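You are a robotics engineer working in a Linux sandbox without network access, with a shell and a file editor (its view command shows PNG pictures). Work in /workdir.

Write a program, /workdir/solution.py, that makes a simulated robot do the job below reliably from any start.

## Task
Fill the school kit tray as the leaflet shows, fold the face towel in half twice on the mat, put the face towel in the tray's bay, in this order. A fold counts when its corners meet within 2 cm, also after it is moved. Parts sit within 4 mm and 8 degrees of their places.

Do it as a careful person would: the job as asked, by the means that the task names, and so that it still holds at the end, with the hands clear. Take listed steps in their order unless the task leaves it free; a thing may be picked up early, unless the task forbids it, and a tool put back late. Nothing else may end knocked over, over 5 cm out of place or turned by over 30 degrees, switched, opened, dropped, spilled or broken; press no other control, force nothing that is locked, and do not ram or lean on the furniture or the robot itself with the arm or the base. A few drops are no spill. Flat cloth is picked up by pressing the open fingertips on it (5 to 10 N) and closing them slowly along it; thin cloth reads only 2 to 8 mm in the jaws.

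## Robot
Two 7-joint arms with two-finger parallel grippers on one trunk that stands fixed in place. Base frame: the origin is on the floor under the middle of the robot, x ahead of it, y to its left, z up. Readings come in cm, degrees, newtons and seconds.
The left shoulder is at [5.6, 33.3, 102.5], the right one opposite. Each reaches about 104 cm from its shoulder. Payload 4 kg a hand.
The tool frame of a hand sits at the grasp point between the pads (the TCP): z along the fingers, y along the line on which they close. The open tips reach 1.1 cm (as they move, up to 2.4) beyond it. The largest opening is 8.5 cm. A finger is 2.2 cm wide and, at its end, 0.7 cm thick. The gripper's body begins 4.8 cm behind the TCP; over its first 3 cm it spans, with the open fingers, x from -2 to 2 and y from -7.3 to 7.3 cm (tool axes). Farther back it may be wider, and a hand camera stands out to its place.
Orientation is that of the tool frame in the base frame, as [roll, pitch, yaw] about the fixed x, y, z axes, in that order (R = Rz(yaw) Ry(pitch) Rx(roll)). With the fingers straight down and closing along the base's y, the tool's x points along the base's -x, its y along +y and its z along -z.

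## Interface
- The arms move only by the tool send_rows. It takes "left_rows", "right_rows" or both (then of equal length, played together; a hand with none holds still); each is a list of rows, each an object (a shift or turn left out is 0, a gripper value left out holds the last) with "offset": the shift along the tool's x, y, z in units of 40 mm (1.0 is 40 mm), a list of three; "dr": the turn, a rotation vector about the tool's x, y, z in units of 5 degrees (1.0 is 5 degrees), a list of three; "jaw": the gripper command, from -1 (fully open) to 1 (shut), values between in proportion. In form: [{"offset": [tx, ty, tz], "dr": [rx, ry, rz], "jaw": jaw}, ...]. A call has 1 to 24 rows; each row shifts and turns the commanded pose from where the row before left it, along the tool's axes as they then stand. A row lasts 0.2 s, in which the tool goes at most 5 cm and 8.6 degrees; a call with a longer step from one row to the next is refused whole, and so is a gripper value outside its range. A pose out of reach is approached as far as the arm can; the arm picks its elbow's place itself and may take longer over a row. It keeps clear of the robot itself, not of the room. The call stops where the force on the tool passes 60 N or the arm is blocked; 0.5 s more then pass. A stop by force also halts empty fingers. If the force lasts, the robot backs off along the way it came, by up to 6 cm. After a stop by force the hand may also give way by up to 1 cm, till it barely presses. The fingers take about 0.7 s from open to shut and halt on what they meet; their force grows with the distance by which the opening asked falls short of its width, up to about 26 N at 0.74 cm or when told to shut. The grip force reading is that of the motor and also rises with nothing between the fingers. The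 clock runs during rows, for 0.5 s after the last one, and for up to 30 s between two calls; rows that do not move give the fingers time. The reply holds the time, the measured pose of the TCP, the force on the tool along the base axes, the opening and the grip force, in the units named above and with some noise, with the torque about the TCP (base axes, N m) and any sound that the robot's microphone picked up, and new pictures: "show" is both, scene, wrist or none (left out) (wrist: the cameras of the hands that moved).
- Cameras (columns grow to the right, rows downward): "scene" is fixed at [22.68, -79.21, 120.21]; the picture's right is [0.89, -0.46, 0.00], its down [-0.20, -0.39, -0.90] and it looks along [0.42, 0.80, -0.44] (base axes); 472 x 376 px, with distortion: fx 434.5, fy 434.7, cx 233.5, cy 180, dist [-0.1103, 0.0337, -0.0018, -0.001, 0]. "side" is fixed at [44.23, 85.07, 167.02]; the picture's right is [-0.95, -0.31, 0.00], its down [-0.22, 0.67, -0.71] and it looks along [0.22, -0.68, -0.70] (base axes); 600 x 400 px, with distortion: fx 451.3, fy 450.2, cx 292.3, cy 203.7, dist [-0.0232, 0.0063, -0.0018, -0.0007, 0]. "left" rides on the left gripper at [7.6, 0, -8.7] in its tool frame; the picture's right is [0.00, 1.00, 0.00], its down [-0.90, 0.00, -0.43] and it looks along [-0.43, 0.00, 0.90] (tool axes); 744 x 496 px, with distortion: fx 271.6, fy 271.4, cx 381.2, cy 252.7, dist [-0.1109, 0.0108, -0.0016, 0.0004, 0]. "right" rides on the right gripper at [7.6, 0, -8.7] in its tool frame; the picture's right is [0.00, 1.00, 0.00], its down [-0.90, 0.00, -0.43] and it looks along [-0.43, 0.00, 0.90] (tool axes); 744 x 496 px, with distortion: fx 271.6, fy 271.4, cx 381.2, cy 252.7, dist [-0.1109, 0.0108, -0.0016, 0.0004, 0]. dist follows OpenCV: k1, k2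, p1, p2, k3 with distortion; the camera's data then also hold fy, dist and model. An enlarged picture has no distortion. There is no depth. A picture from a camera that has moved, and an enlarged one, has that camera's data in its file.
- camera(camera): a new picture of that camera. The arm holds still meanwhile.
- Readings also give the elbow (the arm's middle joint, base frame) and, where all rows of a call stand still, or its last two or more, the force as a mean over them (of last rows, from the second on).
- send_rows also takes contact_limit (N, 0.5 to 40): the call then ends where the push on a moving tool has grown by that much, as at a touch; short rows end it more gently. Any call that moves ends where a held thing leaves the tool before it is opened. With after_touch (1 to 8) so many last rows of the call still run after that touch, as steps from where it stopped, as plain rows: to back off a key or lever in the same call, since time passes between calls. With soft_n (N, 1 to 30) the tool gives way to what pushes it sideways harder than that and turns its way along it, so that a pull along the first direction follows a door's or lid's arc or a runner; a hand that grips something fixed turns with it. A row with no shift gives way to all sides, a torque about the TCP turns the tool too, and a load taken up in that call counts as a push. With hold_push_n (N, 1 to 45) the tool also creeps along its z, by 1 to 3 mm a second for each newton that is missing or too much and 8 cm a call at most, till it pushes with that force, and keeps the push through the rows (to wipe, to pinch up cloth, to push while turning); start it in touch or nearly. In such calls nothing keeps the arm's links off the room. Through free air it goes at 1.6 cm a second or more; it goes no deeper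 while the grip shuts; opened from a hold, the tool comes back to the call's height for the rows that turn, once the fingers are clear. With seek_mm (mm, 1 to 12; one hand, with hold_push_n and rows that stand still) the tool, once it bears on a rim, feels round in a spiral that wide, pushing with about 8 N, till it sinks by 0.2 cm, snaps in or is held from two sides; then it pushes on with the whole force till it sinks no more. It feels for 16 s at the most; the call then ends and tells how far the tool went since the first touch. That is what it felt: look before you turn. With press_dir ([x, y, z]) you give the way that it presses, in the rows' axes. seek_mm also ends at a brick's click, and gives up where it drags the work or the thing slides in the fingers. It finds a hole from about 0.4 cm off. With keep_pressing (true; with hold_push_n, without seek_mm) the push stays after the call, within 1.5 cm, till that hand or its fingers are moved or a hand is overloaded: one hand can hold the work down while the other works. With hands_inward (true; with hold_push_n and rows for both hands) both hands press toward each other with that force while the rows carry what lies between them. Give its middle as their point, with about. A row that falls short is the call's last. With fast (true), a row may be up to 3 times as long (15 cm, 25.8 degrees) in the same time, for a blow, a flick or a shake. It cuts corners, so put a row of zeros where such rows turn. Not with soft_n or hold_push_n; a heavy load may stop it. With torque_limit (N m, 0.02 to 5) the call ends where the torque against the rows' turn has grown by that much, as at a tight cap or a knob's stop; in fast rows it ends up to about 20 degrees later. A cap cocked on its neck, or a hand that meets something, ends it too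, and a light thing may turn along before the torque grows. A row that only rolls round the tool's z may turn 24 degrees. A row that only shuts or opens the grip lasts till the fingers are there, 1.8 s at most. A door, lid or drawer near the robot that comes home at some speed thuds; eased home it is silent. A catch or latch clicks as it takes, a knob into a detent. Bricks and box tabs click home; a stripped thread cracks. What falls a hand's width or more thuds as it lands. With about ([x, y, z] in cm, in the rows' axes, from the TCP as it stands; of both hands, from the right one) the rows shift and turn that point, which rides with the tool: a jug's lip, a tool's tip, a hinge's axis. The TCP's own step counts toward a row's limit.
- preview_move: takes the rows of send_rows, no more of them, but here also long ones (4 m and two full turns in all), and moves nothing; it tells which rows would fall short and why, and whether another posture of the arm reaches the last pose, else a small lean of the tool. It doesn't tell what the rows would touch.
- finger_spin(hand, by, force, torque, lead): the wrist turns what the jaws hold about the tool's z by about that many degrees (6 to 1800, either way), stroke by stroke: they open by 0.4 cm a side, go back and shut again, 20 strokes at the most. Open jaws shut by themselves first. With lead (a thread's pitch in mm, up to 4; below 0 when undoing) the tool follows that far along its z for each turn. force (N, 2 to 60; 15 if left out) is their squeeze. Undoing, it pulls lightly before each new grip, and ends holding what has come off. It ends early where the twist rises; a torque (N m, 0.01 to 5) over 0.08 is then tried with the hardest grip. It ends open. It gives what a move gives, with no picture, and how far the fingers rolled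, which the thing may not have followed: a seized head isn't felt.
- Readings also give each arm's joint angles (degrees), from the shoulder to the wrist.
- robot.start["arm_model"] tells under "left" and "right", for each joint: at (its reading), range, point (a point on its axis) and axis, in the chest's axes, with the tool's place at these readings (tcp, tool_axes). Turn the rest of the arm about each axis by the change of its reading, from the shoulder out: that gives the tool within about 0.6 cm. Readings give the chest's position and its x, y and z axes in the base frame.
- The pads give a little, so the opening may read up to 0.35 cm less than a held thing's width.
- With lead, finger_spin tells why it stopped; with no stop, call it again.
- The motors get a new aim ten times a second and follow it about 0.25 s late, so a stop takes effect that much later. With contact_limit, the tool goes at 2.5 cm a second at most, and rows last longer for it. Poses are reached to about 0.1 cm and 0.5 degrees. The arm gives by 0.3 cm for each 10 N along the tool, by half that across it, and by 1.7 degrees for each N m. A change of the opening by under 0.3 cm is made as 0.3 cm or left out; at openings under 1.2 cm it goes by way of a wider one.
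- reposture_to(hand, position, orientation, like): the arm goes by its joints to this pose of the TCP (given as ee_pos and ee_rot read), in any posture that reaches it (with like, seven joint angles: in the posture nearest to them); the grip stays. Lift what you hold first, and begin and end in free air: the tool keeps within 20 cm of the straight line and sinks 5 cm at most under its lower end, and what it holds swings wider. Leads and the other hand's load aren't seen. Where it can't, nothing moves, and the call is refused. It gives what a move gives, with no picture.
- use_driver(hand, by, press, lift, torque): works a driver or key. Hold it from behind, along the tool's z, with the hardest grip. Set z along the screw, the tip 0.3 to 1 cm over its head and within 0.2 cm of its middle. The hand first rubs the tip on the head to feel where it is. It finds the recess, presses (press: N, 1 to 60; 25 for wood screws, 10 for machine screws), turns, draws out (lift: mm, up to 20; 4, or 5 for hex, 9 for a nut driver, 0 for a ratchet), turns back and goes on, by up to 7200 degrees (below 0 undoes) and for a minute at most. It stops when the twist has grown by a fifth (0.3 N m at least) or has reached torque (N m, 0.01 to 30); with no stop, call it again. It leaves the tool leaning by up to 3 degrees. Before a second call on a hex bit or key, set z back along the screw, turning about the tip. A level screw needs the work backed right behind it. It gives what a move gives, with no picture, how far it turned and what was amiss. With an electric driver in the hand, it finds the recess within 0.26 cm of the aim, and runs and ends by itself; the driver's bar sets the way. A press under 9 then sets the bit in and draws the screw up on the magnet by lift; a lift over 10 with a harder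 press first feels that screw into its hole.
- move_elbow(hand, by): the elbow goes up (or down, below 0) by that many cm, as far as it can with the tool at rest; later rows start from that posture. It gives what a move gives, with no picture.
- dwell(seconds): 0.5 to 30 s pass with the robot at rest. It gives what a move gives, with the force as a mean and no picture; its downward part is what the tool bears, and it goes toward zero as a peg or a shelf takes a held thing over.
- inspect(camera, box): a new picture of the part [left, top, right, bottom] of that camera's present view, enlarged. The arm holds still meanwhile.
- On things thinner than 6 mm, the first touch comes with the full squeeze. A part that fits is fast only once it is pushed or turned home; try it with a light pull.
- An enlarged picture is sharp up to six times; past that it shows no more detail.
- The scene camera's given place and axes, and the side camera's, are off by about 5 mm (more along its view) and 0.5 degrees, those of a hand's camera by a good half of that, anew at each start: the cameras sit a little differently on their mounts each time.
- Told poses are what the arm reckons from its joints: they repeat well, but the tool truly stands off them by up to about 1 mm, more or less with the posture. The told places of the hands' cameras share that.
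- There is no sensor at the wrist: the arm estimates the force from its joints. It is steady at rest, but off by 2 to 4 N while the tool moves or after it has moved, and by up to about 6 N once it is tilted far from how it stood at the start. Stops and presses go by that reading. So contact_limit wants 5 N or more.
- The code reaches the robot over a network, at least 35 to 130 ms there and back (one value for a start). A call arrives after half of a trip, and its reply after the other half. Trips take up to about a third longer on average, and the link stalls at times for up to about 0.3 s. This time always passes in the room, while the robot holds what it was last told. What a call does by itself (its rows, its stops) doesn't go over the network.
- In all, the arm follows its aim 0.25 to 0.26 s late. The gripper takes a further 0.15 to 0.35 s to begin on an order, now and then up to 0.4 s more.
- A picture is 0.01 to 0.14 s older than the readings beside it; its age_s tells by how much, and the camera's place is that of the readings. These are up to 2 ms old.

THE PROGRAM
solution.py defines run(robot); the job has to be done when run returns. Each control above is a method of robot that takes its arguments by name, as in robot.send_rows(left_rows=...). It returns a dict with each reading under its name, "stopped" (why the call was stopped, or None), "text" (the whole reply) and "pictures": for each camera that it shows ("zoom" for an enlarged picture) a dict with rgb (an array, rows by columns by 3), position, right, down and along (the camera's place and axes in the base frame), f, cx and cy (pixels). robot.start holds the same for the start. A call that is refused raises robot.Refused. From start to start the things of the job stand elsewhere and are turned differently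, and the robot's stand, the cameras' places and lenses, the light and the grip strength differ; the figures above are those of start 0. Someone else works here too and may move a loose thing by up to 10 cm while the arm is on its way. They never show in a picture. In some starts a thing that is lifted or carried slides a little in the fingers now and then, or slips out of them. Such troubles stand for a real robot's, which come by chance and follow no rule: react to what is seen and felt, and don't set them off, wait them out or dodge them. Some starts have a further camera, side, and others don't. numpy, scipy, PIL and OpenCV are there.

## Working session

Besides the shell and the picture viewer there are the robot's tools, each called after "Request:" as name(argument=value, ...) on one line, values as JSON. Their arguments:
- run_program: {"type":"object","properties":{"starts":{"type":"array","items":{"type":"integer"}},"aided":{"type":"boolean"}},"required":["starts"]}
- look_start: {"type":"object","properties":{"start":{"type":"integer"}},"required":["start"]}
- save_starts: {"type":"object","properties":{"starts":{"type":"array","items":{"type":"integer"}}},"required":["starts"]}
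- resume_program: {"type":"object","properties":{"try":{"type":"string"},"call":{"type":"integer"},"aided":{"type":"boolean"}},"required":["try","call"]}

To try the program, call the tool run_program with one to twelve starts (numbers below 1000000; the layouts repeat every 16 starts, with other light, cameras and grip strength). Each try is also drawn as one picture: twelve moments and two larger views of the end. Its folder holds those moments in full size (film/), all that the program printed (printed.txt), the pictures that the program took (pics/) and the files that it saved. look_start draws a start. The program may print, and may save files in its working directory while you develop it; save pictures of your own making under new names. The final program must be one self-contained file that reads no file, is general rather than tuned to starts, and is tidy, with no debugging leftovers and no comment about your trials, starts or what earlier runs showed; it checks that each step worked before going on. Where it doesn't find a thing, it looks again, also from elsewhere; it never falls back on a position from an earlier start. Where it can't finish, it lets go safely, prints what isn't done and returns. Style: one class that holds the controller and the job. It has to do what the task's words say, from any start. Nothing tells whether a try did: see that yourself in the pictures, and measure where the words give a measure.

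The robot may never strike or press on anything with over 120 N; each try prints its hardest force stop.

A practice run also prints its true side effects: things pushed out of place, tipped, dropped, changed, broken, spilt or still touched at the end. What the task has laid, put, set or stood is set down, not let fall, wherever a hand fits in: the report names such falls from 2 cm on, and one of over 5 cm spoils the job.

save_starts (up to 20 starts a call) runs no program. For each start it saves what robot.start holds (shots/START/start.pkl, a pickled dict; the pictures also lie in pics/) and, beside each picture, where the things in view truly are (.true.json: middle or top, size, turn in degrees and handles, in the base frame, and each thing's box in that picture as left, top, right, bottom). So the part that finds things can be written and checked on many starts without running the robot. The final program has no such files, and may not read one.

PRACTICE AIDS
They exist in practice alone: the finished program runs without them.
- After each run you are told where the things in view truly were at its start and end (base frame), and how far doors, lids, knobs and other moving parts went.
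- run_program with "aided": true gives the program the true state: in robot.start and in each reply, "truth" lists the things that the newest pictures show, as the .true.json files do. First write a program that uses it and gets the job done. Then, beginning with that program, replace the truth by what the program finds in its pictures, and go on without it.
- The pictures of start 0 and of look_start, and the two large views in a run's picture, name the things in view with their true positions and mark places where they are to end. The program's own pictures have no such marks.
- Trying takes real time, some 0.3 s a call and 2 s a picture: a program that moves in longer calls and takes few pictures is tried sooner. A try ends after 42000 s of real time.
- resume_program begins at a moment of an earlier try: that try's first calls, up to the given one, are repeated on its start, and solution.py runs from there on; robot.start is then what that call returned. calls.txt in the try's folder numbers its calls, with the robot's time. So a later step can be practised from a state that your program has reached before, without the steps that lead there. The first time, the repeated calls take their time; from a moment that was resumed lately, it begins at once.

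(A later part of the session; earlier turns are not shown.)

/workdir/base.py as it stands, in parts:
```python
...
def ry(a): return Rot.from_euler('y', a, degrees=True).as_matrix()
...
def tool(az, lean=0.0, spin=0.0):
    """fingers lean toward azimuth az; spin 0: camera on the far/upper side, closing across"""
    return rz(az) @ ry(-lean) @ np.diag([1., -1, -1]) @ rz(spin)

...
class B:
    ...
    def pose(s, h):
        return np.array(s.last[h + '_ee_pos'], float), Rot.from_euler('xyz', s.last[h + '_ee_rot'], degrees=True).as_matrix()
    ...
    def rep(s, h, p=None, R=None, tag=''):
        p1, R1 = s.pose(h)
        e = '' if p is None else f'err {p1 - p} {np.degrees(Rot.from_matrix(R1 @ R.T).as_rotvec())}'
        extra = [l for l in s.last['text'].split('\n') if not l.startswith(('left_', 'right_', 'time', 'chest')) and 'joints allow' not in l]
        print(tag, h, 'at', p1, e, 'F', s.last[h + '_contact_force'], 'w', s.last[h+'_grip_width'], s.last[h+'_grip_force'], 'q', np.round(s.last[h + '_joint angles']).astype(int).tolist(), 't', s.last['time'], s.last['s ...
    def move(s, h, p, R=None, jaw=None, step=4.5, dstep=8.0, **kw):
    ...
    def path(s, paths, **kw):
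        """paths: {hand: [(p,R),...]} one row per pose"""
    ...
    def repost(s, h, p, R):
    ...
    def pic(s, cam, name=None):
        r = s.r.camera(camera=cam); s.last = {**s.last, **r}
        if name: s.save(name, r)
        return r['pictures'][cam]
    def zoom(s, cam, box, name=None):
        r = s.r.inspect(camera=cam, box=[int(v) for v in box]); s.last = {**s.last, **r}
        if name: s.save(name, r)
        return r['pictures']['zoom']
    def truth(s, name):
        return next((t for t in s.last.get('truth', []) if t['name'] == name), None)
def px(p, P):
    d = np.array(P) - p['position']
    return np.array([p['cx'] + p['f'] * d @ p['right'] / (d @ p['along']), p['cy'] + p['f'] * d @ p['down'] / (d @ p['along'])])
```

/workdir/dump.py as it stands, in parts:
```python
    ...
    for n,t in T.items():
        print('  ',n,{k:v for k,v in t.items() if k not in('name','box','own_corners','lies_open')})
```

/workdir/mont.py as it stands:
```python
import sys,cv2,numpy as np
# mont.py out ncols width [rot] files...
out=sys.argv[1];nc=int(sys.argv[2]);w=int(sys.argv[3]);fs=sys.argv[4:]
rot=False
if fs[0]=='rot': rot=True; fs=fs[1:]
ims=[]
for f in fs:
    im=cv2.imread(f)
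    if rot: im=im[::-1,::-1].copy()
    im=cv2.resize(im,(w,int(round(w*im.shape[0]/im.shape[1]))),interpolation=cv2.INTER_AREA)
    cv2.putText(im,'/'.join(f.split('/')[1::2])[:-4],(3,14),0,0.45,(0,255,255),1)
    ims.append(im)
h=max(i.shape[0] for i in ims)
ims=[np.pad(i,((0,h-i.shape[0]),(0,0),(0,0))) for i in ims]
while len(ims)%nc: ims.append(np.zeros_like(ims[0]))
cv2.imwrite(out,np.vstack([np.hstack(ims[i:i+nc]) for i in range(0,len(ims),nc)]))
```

View /workdir/v/m.png

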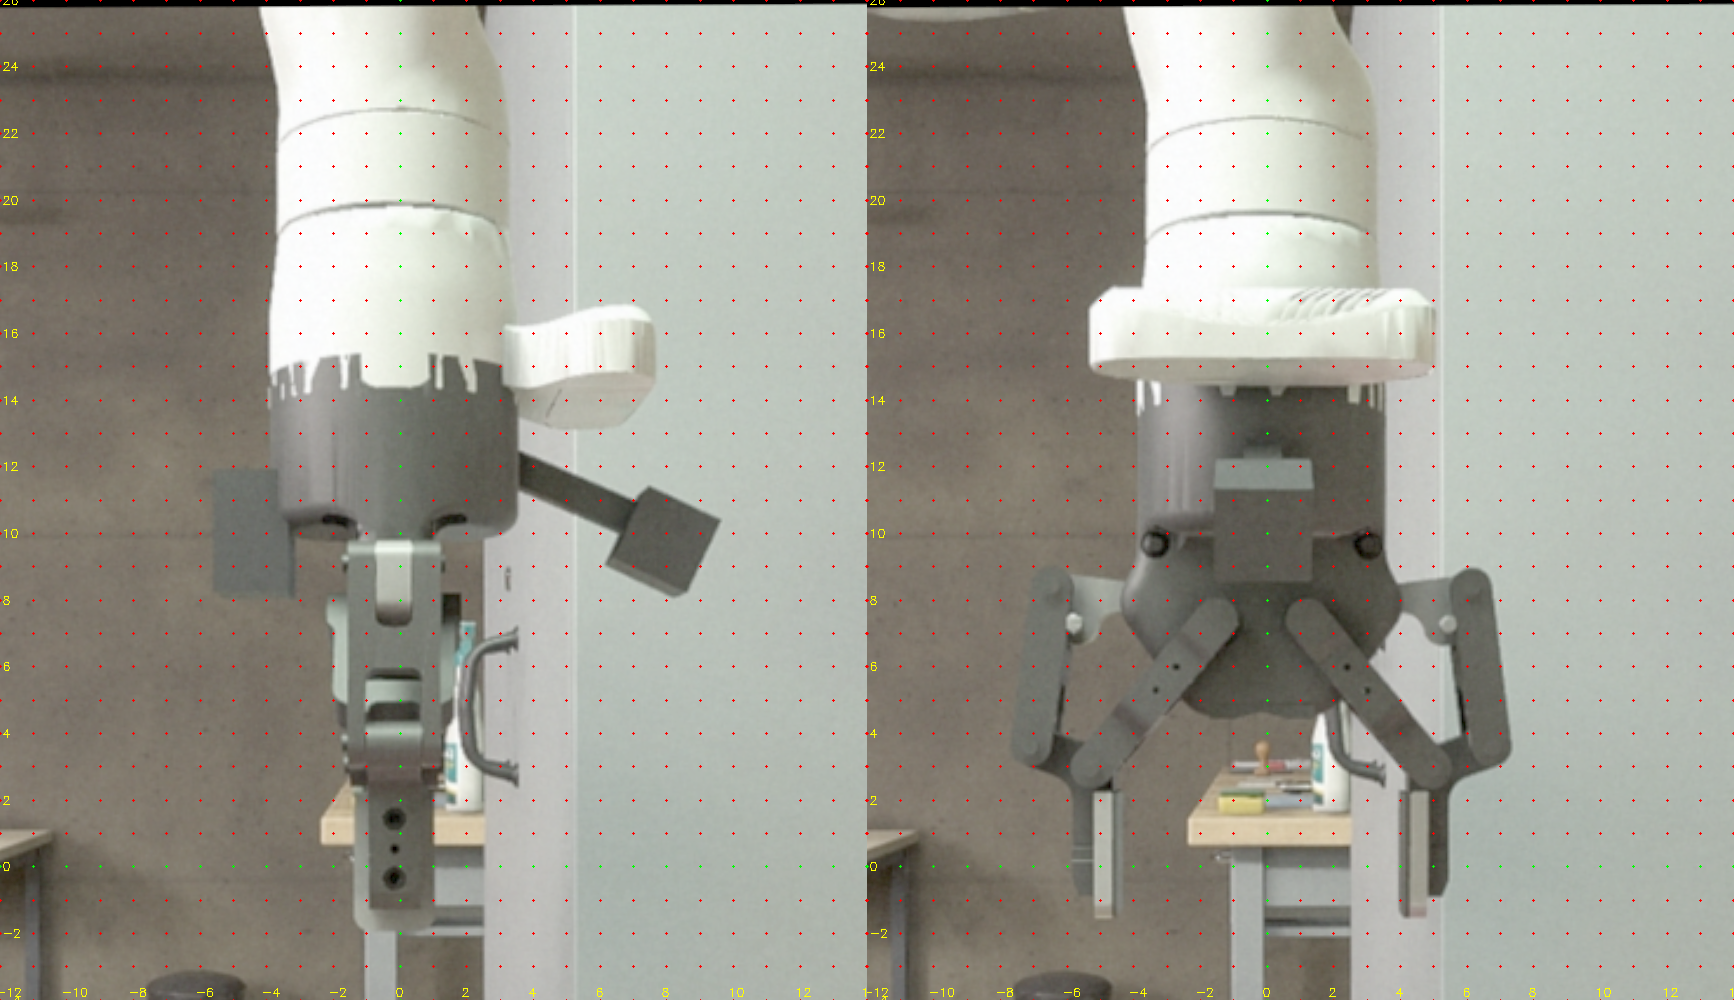

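View /workdir/v/m2.png

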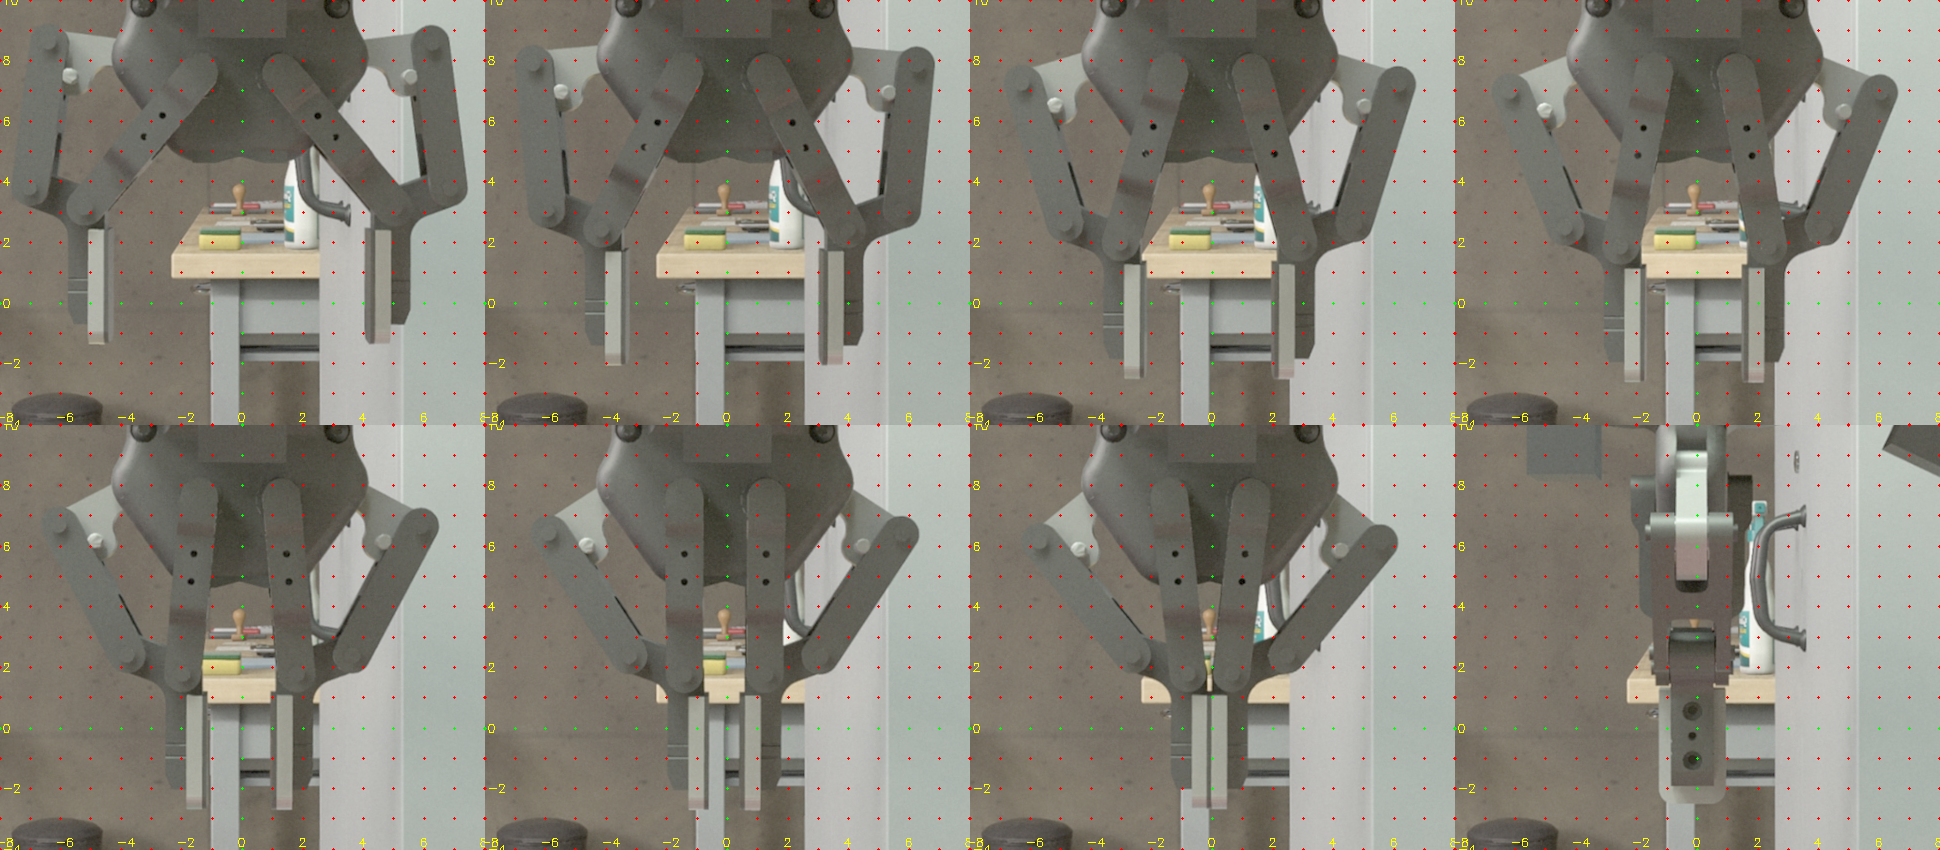

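```bash
cd /workdir; cat >> base.py <<'E'
def jv(w): return float(np.clip(1 - w / 4.25, -1, 1))
def tip(w): return 2.4 - 5.715 * (1 - np.sqrt(1 - ((w / 2 - .52) / 5.715) ** 2))
def look(b, P, cam='side', half=70):
    p = b.r.start['pictures'][cam]
    u, v = px(p, P); k = p['rgb'].shape[0] / p['rgb'].shape[1]
    b.zoom(cam, [u - half, v - half * k, u + half, v + half * k])
    t = b.truth('face towel')
    if t: print('   towel', t['own_corners'], t['top_z'], t['lies_open'], {k: v for k, v in t.items() if k not in ('name', 'centre', 'corners', 'own_corners', 'top_z', 'lies_open')})
    return t
def pinch(b, h, P, R, w=4.0, F=7, n=8):
    P = np.array(P, float)
    b.move(h, P - R[:, 2] * (tip(w) + 4), R, jaw=jv(w))
    b.move(h, P - R[:, 2] * (tip(w) + 0.3), R)
    rows = [{}] * 4 + [{'jaw': jv(x)} for x in np.linspace(w, 0, n + 1)[1:]] + [{}] * 2
    b.last = b.r.send_rows(**{h + '_rows': rows}, hold_push_n=F); b.rep(h, tag='pinch')
E
cat base.py > solution.py; cat >> solution.py <<'E'

def run(robot):
    b = B(robot); t0 = time.time()
    print(robot.start['pictures']['side']['position'])
    b.repost('right', [58, -10, 95], tool(0, 0, 0))
    b.repost('left', [55, 25, 100], tool(0, 0, 0))
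    print('real', time.time() - t0)
    pinch(b, 'right', [57.3, -3.3, 73.6], tool(0, 0, 0))
    look(b, [58, -3, 76], 'scene', 45)
    pinch(b, 'left', [58.5, 22.3, 73.6], tool(0, 0, -90))
    look(b, [58, 22, 76], 'side', 50)
    print('real', time.time() - t0)
    pl, Rl = b.pose('left'); pr, Rr = b.pose('right')
    n = 24
    def at(s, p): return p + np.array([(71 - p[0]) * (1 - np.cos(np.pi * s)), 0, 11 * np.sin(np.pi * s) + 1.0 * s])
    for k in range(4):
        ss = np.linspace(k / 4, (k + 1) / 4, 9)[1:]
        b.path({'left': [(at(s, pl), Rl if s < .3 else ry(-35 * (s - .3) / .7) @ Rl) for s in ss], 'right': [(at(s, pr), Rr if s < .3 else ry(-35 * (s - .3) / .7) @ Rr) for s in ss]})
        look(b, [70, 8, 78], 'scene', 90); look(b, [70, 8, 78], 'side', 110)
        print('real', time.time() - t0)
    b.last = robot.send_rows(left_rows=[{'jaw': jv(3)}], right_rows=[{'jaw': jv(3)}])
    b.last = robot.send_rows(left_rows=[{'offset': [0, 0, -.5]}] * 6, right_rows=[{'offset': [0, 0, -.5]}] * 6)
    look(b, [70, 8, 78], 'scene', 90); look(b, [70, 8, 78], 'side', 110)
    print('real', time.time() - t0)
E
```

```text
(no output)
```

Request:
run_program(starts=[5], aided=true)

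```text
start 5: the program ran to its end; ended at 56 s after 26 calls; force stops 0; side effects: none; picture: runs/006_start5/film.png
truly, at the start (base frame, cm): crayon box middle [75.2, 49.1, 77.7], turned -162.0 degrees; yellow squared notebook middle [70.4, 36.2, 80.6], turned -109.0 degrees; eraser middle [61.9, 45.5, 75.8], turned -98.0 degrees; pencil tube middle [59.9, 54.2, 78.0], turned 66.0 degrees; glue stick middle [66.1, 44.6, 77.2], turned -92.0 degrees; highlighter middle [69.6, 49.3, 77.5], turned -86.0 degrees; face towel middle [71.3, 8.2, 73.3], its own corners [[55.7, 24.0, 73.3], [55.6, -6.3, 73.4], [86.0, -6.9, 73.3], [86.0, 23.3, 73.6]], 100% lying open; mat top [71.6, 10.5, 73.0], turned -90.0 degrees; tray's bay top [65.6, -21.0, 73.4], turned -90.0 degrees; kit tray middle [70.6, -21.0, 74.7], turned -90.0 degrees; tall riser middle [18.0, 95.5, 79.0], turned 0.0 degrees; purple notebook pack middle [17.5, 103.5, 83.9], turned 0.0 degrees; tall riser middle [4.0, 95.5, 79.0], turned 0.0 degrees; blue notebook pack middle [17.5, 109.5, 83.9], turned 0.0 degrees
truly, at the end (base frame, cm): crayon box middle [75.2, 49.1, 77.7], turned -162.0 degrees; yellow squared notebook middle [70.4, 36.2, 80.6], turned -109.0 degrees; eraser middle [61.9, 45.5, 75.8], turned -98.0 degrees; pencil tube middle [59.9, 54.2, 78.0], turned 66.0 degrees; glue stick middle [66.1, 44.6, 77.2], turned -92.0 degrees; highlighter middle [69.6, 49.3, 77.5], turned -86.0 degrees; face towel middle [81.8, 7.8, 73.8], its own corners [[84.4, 22.9, 74.1], [86.1, -6.5, 74.9], [86.4, -6.2, 73.3], [82.4, 23.7, 73.5]], 49% lying open; mat top [71.6, 10.5, 73.0], turned -90.0 degrees; tray's bay top [65.6, -21.0, 73.4], turned -90.0 degrees; notebook stand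 middle [70.4, 36.2, 74.6], turned -109.0 degrees; kit tray middle [70.6, -21.0, 74.7], turned -90.0 degrees; leaflet middle [100.4, 18.2, 86.3], turned -91.0 degrees
.62 22.2  75.72]  F [-1.6, -1.9, 7.3] w 0.66 4.3 q [16, 50, 9, 87, -10, 43, -93] t 40.6 
   towel [[56.8, 22.3, 73.1], [55.9, -4.6, 73.3], [85.8, -6.4, 73.3], [83.8, 23.8, 73.6]] 74.6 0.97 {}
real 218.3093605041504
 left at [62.11 22.23 83.27] err [-0.14  0.03 -0.48] [ 0.4 -0.3  0.1] F [0.1, -1.1, -0.4] w 0.35 25.6 q [17, 47, 11, 77, -9, 57, -94] t 42.9 
 right at [61.32 -3.35 83.16] err [-0.11 -0.18 -0.63] [-0.3  0.4 -0.1] F [1.1, -0.5, -0.8] w 0.63 3.1 q [30, 54, 3, 61, -3, 65, -26] t 42.9 
   towel [[61.6, 22.4, 79.4], [59.7, -4.1, 79.2], [85.8, -6.3, 73.3], [83.8, 23.8, 73.6]] 82.0 0.85 {}
   towel [[61.6, 22.4, 79.4], [59.7, -4.1, 79.2], [85.8, -6.3, 73.3], [83.8, 23.8, 73.6]] 82.0 0.84 {}
real 236.4130334854126
 left at [71.06 22.18 87.2 ] err [ 0.06 -0.02 -0.02] [ 0.08  0.1  -0.03] F [1.3, 0.1, 1.3] w 0.35 26.0 q [16, 49, 12, 65, -10, 57, -94] t 45.3 
 right at [71.02 -3.21 87.29] err [ 0.02 -0.04  0.03] [0.03 0.1  0.1 ] F [0.2, -2.1, 0.7] w 0.63 3.3 q [28, 58, 6, 45, -1, 68, -25] t 45.3 
   towel [[71.5, 22.4, 83.1], [70.1, -3.8, 83.0], [86.1, -6.3, 73.3], [83.7, 23.8, 73.6]] 86.3 0.53 {}
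   towel [[71.5, 22.4, 83.2], [70.1, -3.8, 83.0], [86.1, -6.3, 73.3], [83.7, 23.8, 73.6]] 86.3 0.53 {}
real 252.10641074180603
 left at [79.75 22.22 84.31] err [-0.    0.02  0.06] [-0.27  0.   -0.15] F [1.5, -0.5, 0.9] w 0.35 25.9 q [15, 55, 12, 61, -11, 42, -93] t 47.7 
 right at [80.54 -3.17 84.27] err [-0.03  0.   -0.02] [ 0.08 -0.   -0.38] F [-1.6, -2.1, -0.4] w 0.63 2.5 q [28, 66, 9, 37, 2, 56, -26] t 47.7 
   towel [[81.0, 22.3, 80.3], [80.6, -3.6, 79.9], [86.1, -6.3, 73.3], [83.7, 23.8, 73.6]] 83.8 0.41 {}
   towel [[81.0, 22.4, 80.3], [80.6, -3.6, 79.9], [86.1, -6.3, 73.3], [83.7, 23.8, 73.6]] 83.8 0.41 {}
real 268.7855682373047
 left at [83.44 22.27 76.65] err [ 0.06  0.07 -0.07] [0.17 0.2  0.11] F [1.3, -0.1, 1.0] w 0.35 25.9 q [16, 62, 12, 70, -12, 15, -92] t 50.9 
 right at [84.65 -3.16 76.83] err [0.11 0.01 0.07] [-0.13  0.2   0.06] F [0.2, -0.7, 3.0] w 0.63 2.5 q [31, 71, 15, 47, 5, 31, -33] t 50.9 
   towel [[86.1, 22.2, 73.7], [85.5, -4.2, 74.0], [86.4, -6.4, 73.3], [83.7, 23.8, 73.6]] 76.7 0.45 {}
   towel [[86.1, 22.2, 73.7], [85.5, -4.2, 74.0], [86.4, -6.4, 73.3], [83.7, 23.8, 73.6]] 76.7 0.45 {}
real 295.52845215797424
   towel [[84.4, 22.9, 74.1], [86.1, -6.5, 74.9], [86.4, -6.2, 73.3], [82.4, 23.7, 73.5]] 75.7 0.49 {}
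   towel [[84.4, 22.9, 74.1], [86.1, -6.5, 74.9], [86.4, -6.2, 73.3], [82.4, 23.7, 73.5]] 75.7 0.49 {}
real 322.2568371295929
```

```bash
cd /workdir; head -14 runs/006_start5/printed.txt; python3 mont.py v/m.png 4 490 runs/006_start5/pics/*zoom.png
```

```text
[ 16.02 102.44 195.41]
repost right at [ 58.02 -10.03  95.  ] err [ 0.02 -0.03  0.  ] [0.1 0.  0.1] F [0.8, 0.5, 0.1] w 8.5 0.0 q [26, 39, 4, 67, -2, 73, -22] t 9.1 
repost left at [ 55.02  25.   100.06] err [0.02 0.   0.06] [ 0.2 -0.2  0. ] F [1.3, 0.7, -0.2] w 8.5 0.1 q [0, 28, -14, 78, 7, 74, -15] t 15.5 
real 34.93327188491821
 right at [57.28 -3.27 79.77] err [-0.02  0.03 -0.04] [-0.1  0.2  0. ] F [0.2, -2.2, -1.8] w 3.99 0.0 q [32, 52, 3, 72, -3, 56, -28] t 17.4 
 right at [57.36 -3.34 76.15] err [ 0.06 -0.04  0.04] [ 0.  -0.1  0. ] F [0.6, -1.9, -0.7] w 3.99 0.0 q [32, 55, 3, 73, -3, 52, -28] t 18.3 
pinch right at [57.46 -3.17 75.76]  F [-0.1, -0.5, 7.6] w 0.73 4.2 q [32, 55, 3, 73, -3, 51, -28] t 28.1 
   towel [[54.8, 22.4, 73.3], [55.9, -4.6, 73.3], [85.9, -7.0, 73.3], [85.2, 23.3, 73.5]] 74.6 1.0 {}
 left at [58.39 22.31 79.81] err [-0.11  0.01  0.  ] [-0.   0.5  0.1] F [1.0, -0.1, 0.1] w 4.09 0.0 q [17, 46, 10, 86, -9, 49, -94] t 31.1 
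 left at [58.54 22.3  76.13] err [0.04 0.   0.02] [-0.2 -0.2 -0.1] F [1.4, -0.7, 1.5] w 4.09 0.0 q [17, 49, 9, 88, -10, 44, -93] t 32.0 
pinch left at [58.62 22.2  75.72]  F [-1.6, -1.9, 7.3] w 0.66 4.3 q [16, 50, 9, 87, -10, 43, -93] t 40.6 
   towel [[56.8, 22.3, 73.1], [55.9, -4.6, 73.3], [85.8, -6.4, 73.3], [83.8, 23.8, 73.6]] 74.6 0.97 {}
real 218.3093605041504
 left at [62.11 22.23 83.27] err [-0.14  0.03 -0.48] [ 0.4 -0.3  0.1] F [0.1, -1.1, -0.4] w 0.35 25.6 q [17, 47, 11, 77, -9, 57, -94] t 42.9 
```

View /workdir/v/m.png

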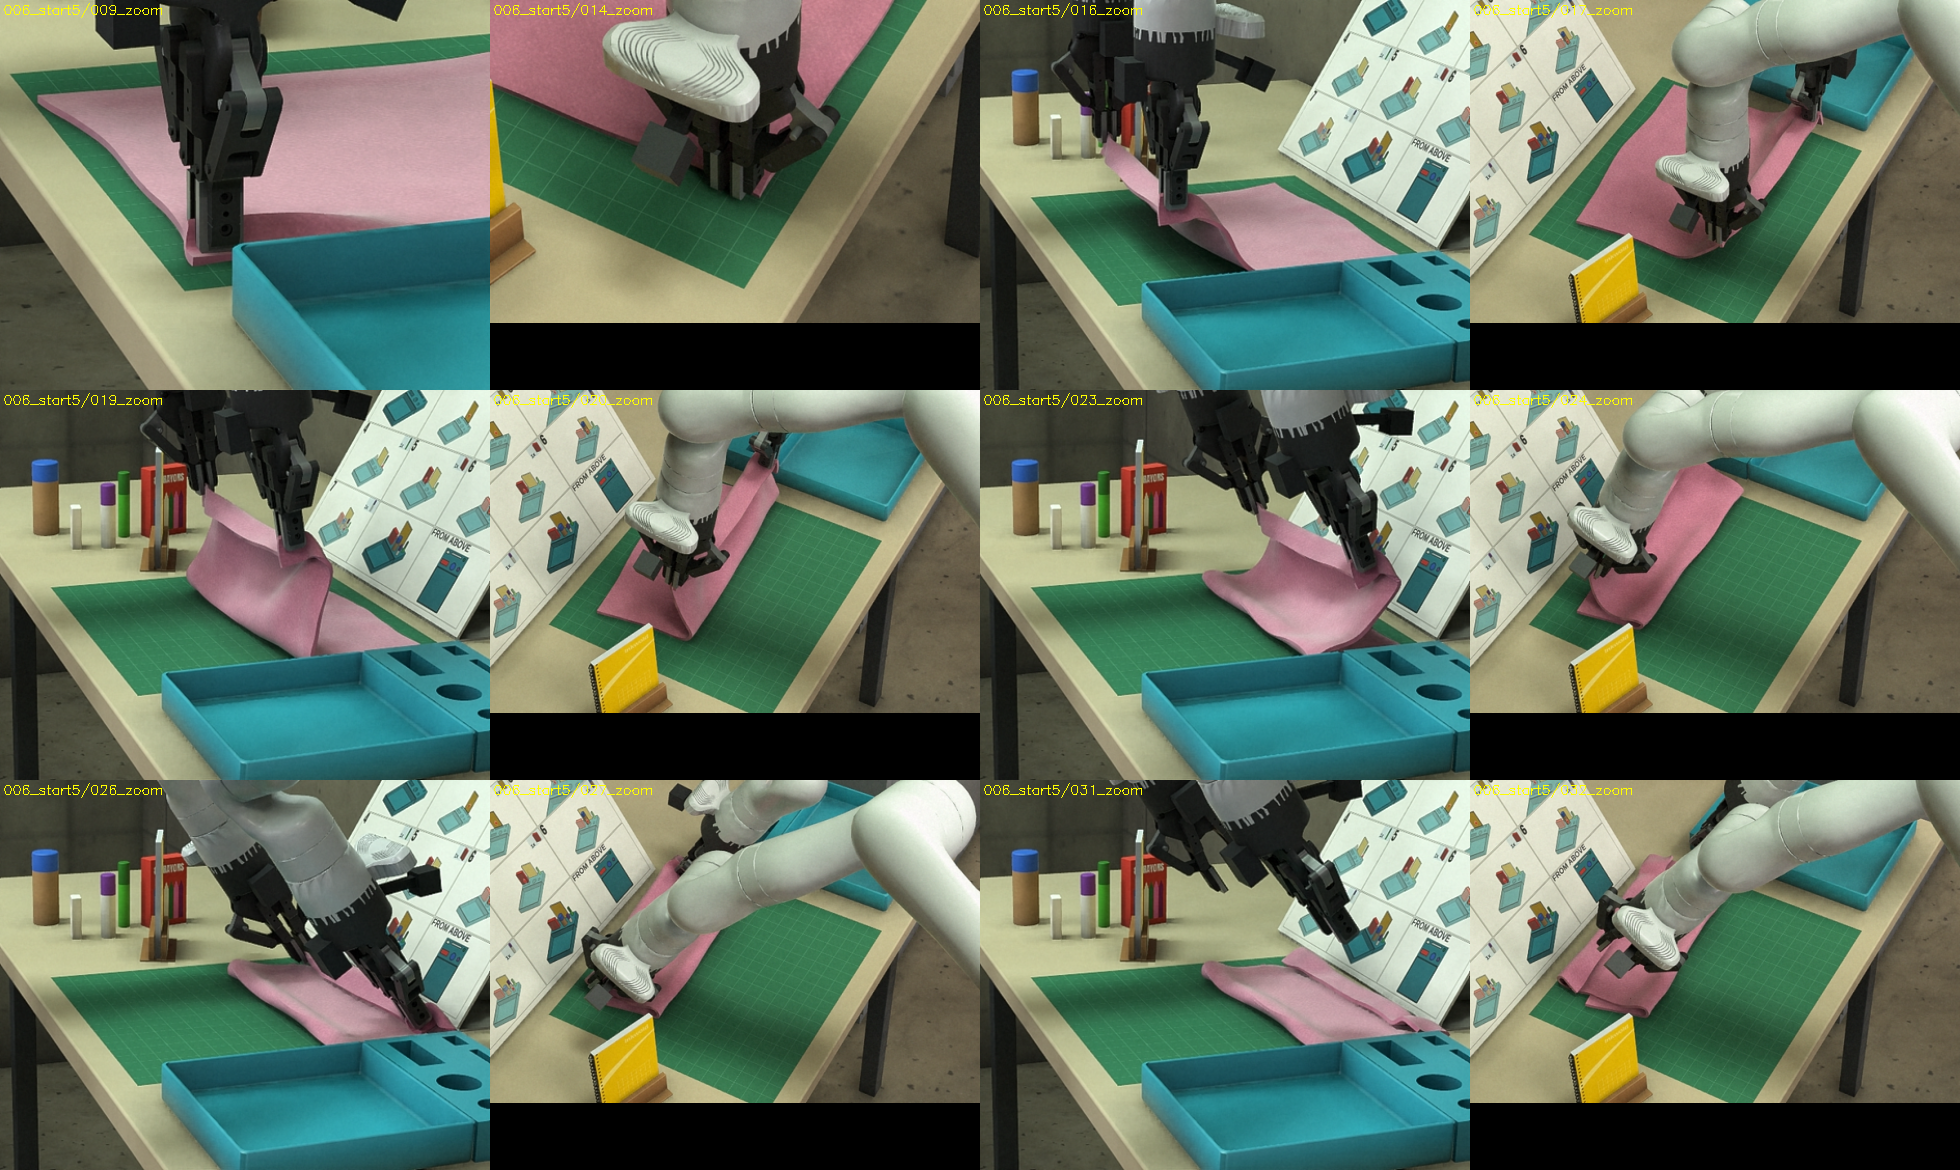

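```bash
cd /workdir; cat >> base.py <<'E'
def tcp_for(contact, R, w):
    """TCP that puts the lowest part of the fingertips on `contact`"""
    s = np.clip(R[2, 0] * 4, -1, 1)
    return np.array(contact) - R[:, 2] * (tip(w) - .5) + R[:, 0] * .6 * s + np.array([0, 0, .5])
def both(b, goals, jaw=None, step=4.5, **kw):
    n = max(len(b.rows(*b.pose(h), *g, step)) for h, g in goals.items())
    rows = {h + '_rows': b.rows(*b.pose(h), *g, n=n) for h, g in goals.items()}
    if jaw is not None:
        for r in rows.values(): r[0]['jaw'] = jaw
    for i in range(0, n, 24):
        b.last = b.r.send_rows(**{k: r[i:i + 24] for k, r in rows.items()}, **kw)
    if b.last['stopped'] or 'out of reach' in b.last['text']:
        for h, g in goals.items(): b.rep(h, *g, '!!')
def pinch2(b, goals, w, F=7, n=4, top=73.6):
    both(b, {h: (tcp_for([*c[:2], top + 3], R, w), R) for h, (c, R) in goals.items()}, jaw=jv(w))
    both(b, {h: (tcp_for([*c[:2], top], R, w), R) for h, (c, R) in goals.items()})
    rows = [{}] * 3 + [{'jaw': jv(x)} for x in np.linspace(w, 0, n + 1)[1:]]
    R = next(iter(goals.values()))[1]
    b.last = b.r.send_rows(**{h + '_rows': rows for h in goals}, hold_push_n=F, press_dir=(R.T @ [0, 0, -1]).tolist())
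    for h in goals: b.rep(h, tag='pinch')
def corners(b):
    return np.array(b.truth('face towel')['own_corners'])
E
cat base.py > solution.py; cat >> solution.py <<'E'

def run(robot):
    b = B(robot); t0 = time.time()
    var = {32.06: 'A', 35.04: 'B', 27.89: 'C', 39.93: 'D'}[robot.start['left_ee_pos'][0]]
    w, iv, iu, l0, l1, spin = {'A': (3, .8, .7, 45, 0, 0), 'B': (2.5, 2.0, .7, 45, 0, 0), 'C': (3, .8, .7, 20, 20, 0), 'D': (3, .9, .9, 0, 0, 45)}[var]
    print(var)
    C = corners(b); mat = np.array(b.truth('mat')['top'])
    ev = C[0] - C[1]; ev[2] = 0; L = np.linalg.norm(ev); ev /= L; eu = np.array([ev[1], -ev[0], 0]); az = np.degrees(np.arctan2(eu[1], eu[0]))
    b.repost('right', [58, mat[1] - 15, 95], tool(0, 0, 0))
    b.repost('left', [55, mat[1] + 15, 100], tool(0, 0, 0))
    sg = {'left': 1, 'right': -1}
    c0 = {'left': C[0] + iu * eu - iv * ev, 'right': C[1] + iu * eu + iv * ev}
    pinch2(b, {h: (c0[h], tool(az, l0, spin * sg[h])) for h in sg}, w)
    look(b, C[1] + [0, 0, 2], 'scene', 45)
    half = L / 2 - iv - .3
    def P(h, x, y, z, lean):
        R = tool(0, lean, spin * sg[h]); return tcp_for([x, y, z], R, 0), R
    both(b, {h: P(h, c0[h][0] - 2, c0[h][1], 80, l0) for h in sg}, step=1.5)
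    both(b, {h: P(h, mat[0] - 26, mat[1] + sg[h] * half, 83, l0) for h in sg}, step=1.5)
    look(b, [mat[0] - 15, mat[1], 78], 'scene', 80)
    b.pic('left'); b.pic('right')
    C = corners(b); far = {'left': C[3], 'right': C[2]}
    xs = np.linspace(0, 1, 21)[1:]
    def at(h, s):
        x0 = mat[0] - 26; x1 = far[h][0] - 1
        y1 = (C[2][1] + C[3][1]) / 2 + sg[h] * half
        z = np.interp(s, [0, .35, .6, .85, 1], [83, 84.5, 82, 77.5, 74.8])
        return P(h, x0 + (x1 - x0) * s, mat[1] + sg[h] * half + (y1 - mat[1] - sg[h] * half) * s, z, l0 + (l1 - l0) * s)
    b.path({h: [at(h, s) for s in xs] for h in sg})
    look(b, [mat[0] - 5, mat[1], 78], 'scene', 80)
    b.last = robot.send_rows(left_rows=[{'jaw': jv(2)}], right_rows=[{'jaw': jv(2)}])
    both(b, {h: (b.pose(h)[0] + [0, 0, 4], b.pose(h)[1]) for h in sg}, step=1)
    both(b, {h: (b.pose(h)[0] + [-10, 0, 14], b.pose(h)[1]) for h in sg})
    look(b, [mat[0] - 7, mat[1], 75], 'scene', 80)
    b.pic('left'); b.pic('right')
    print('real', time.time() - t0)
E
```

```text
(no output)
```

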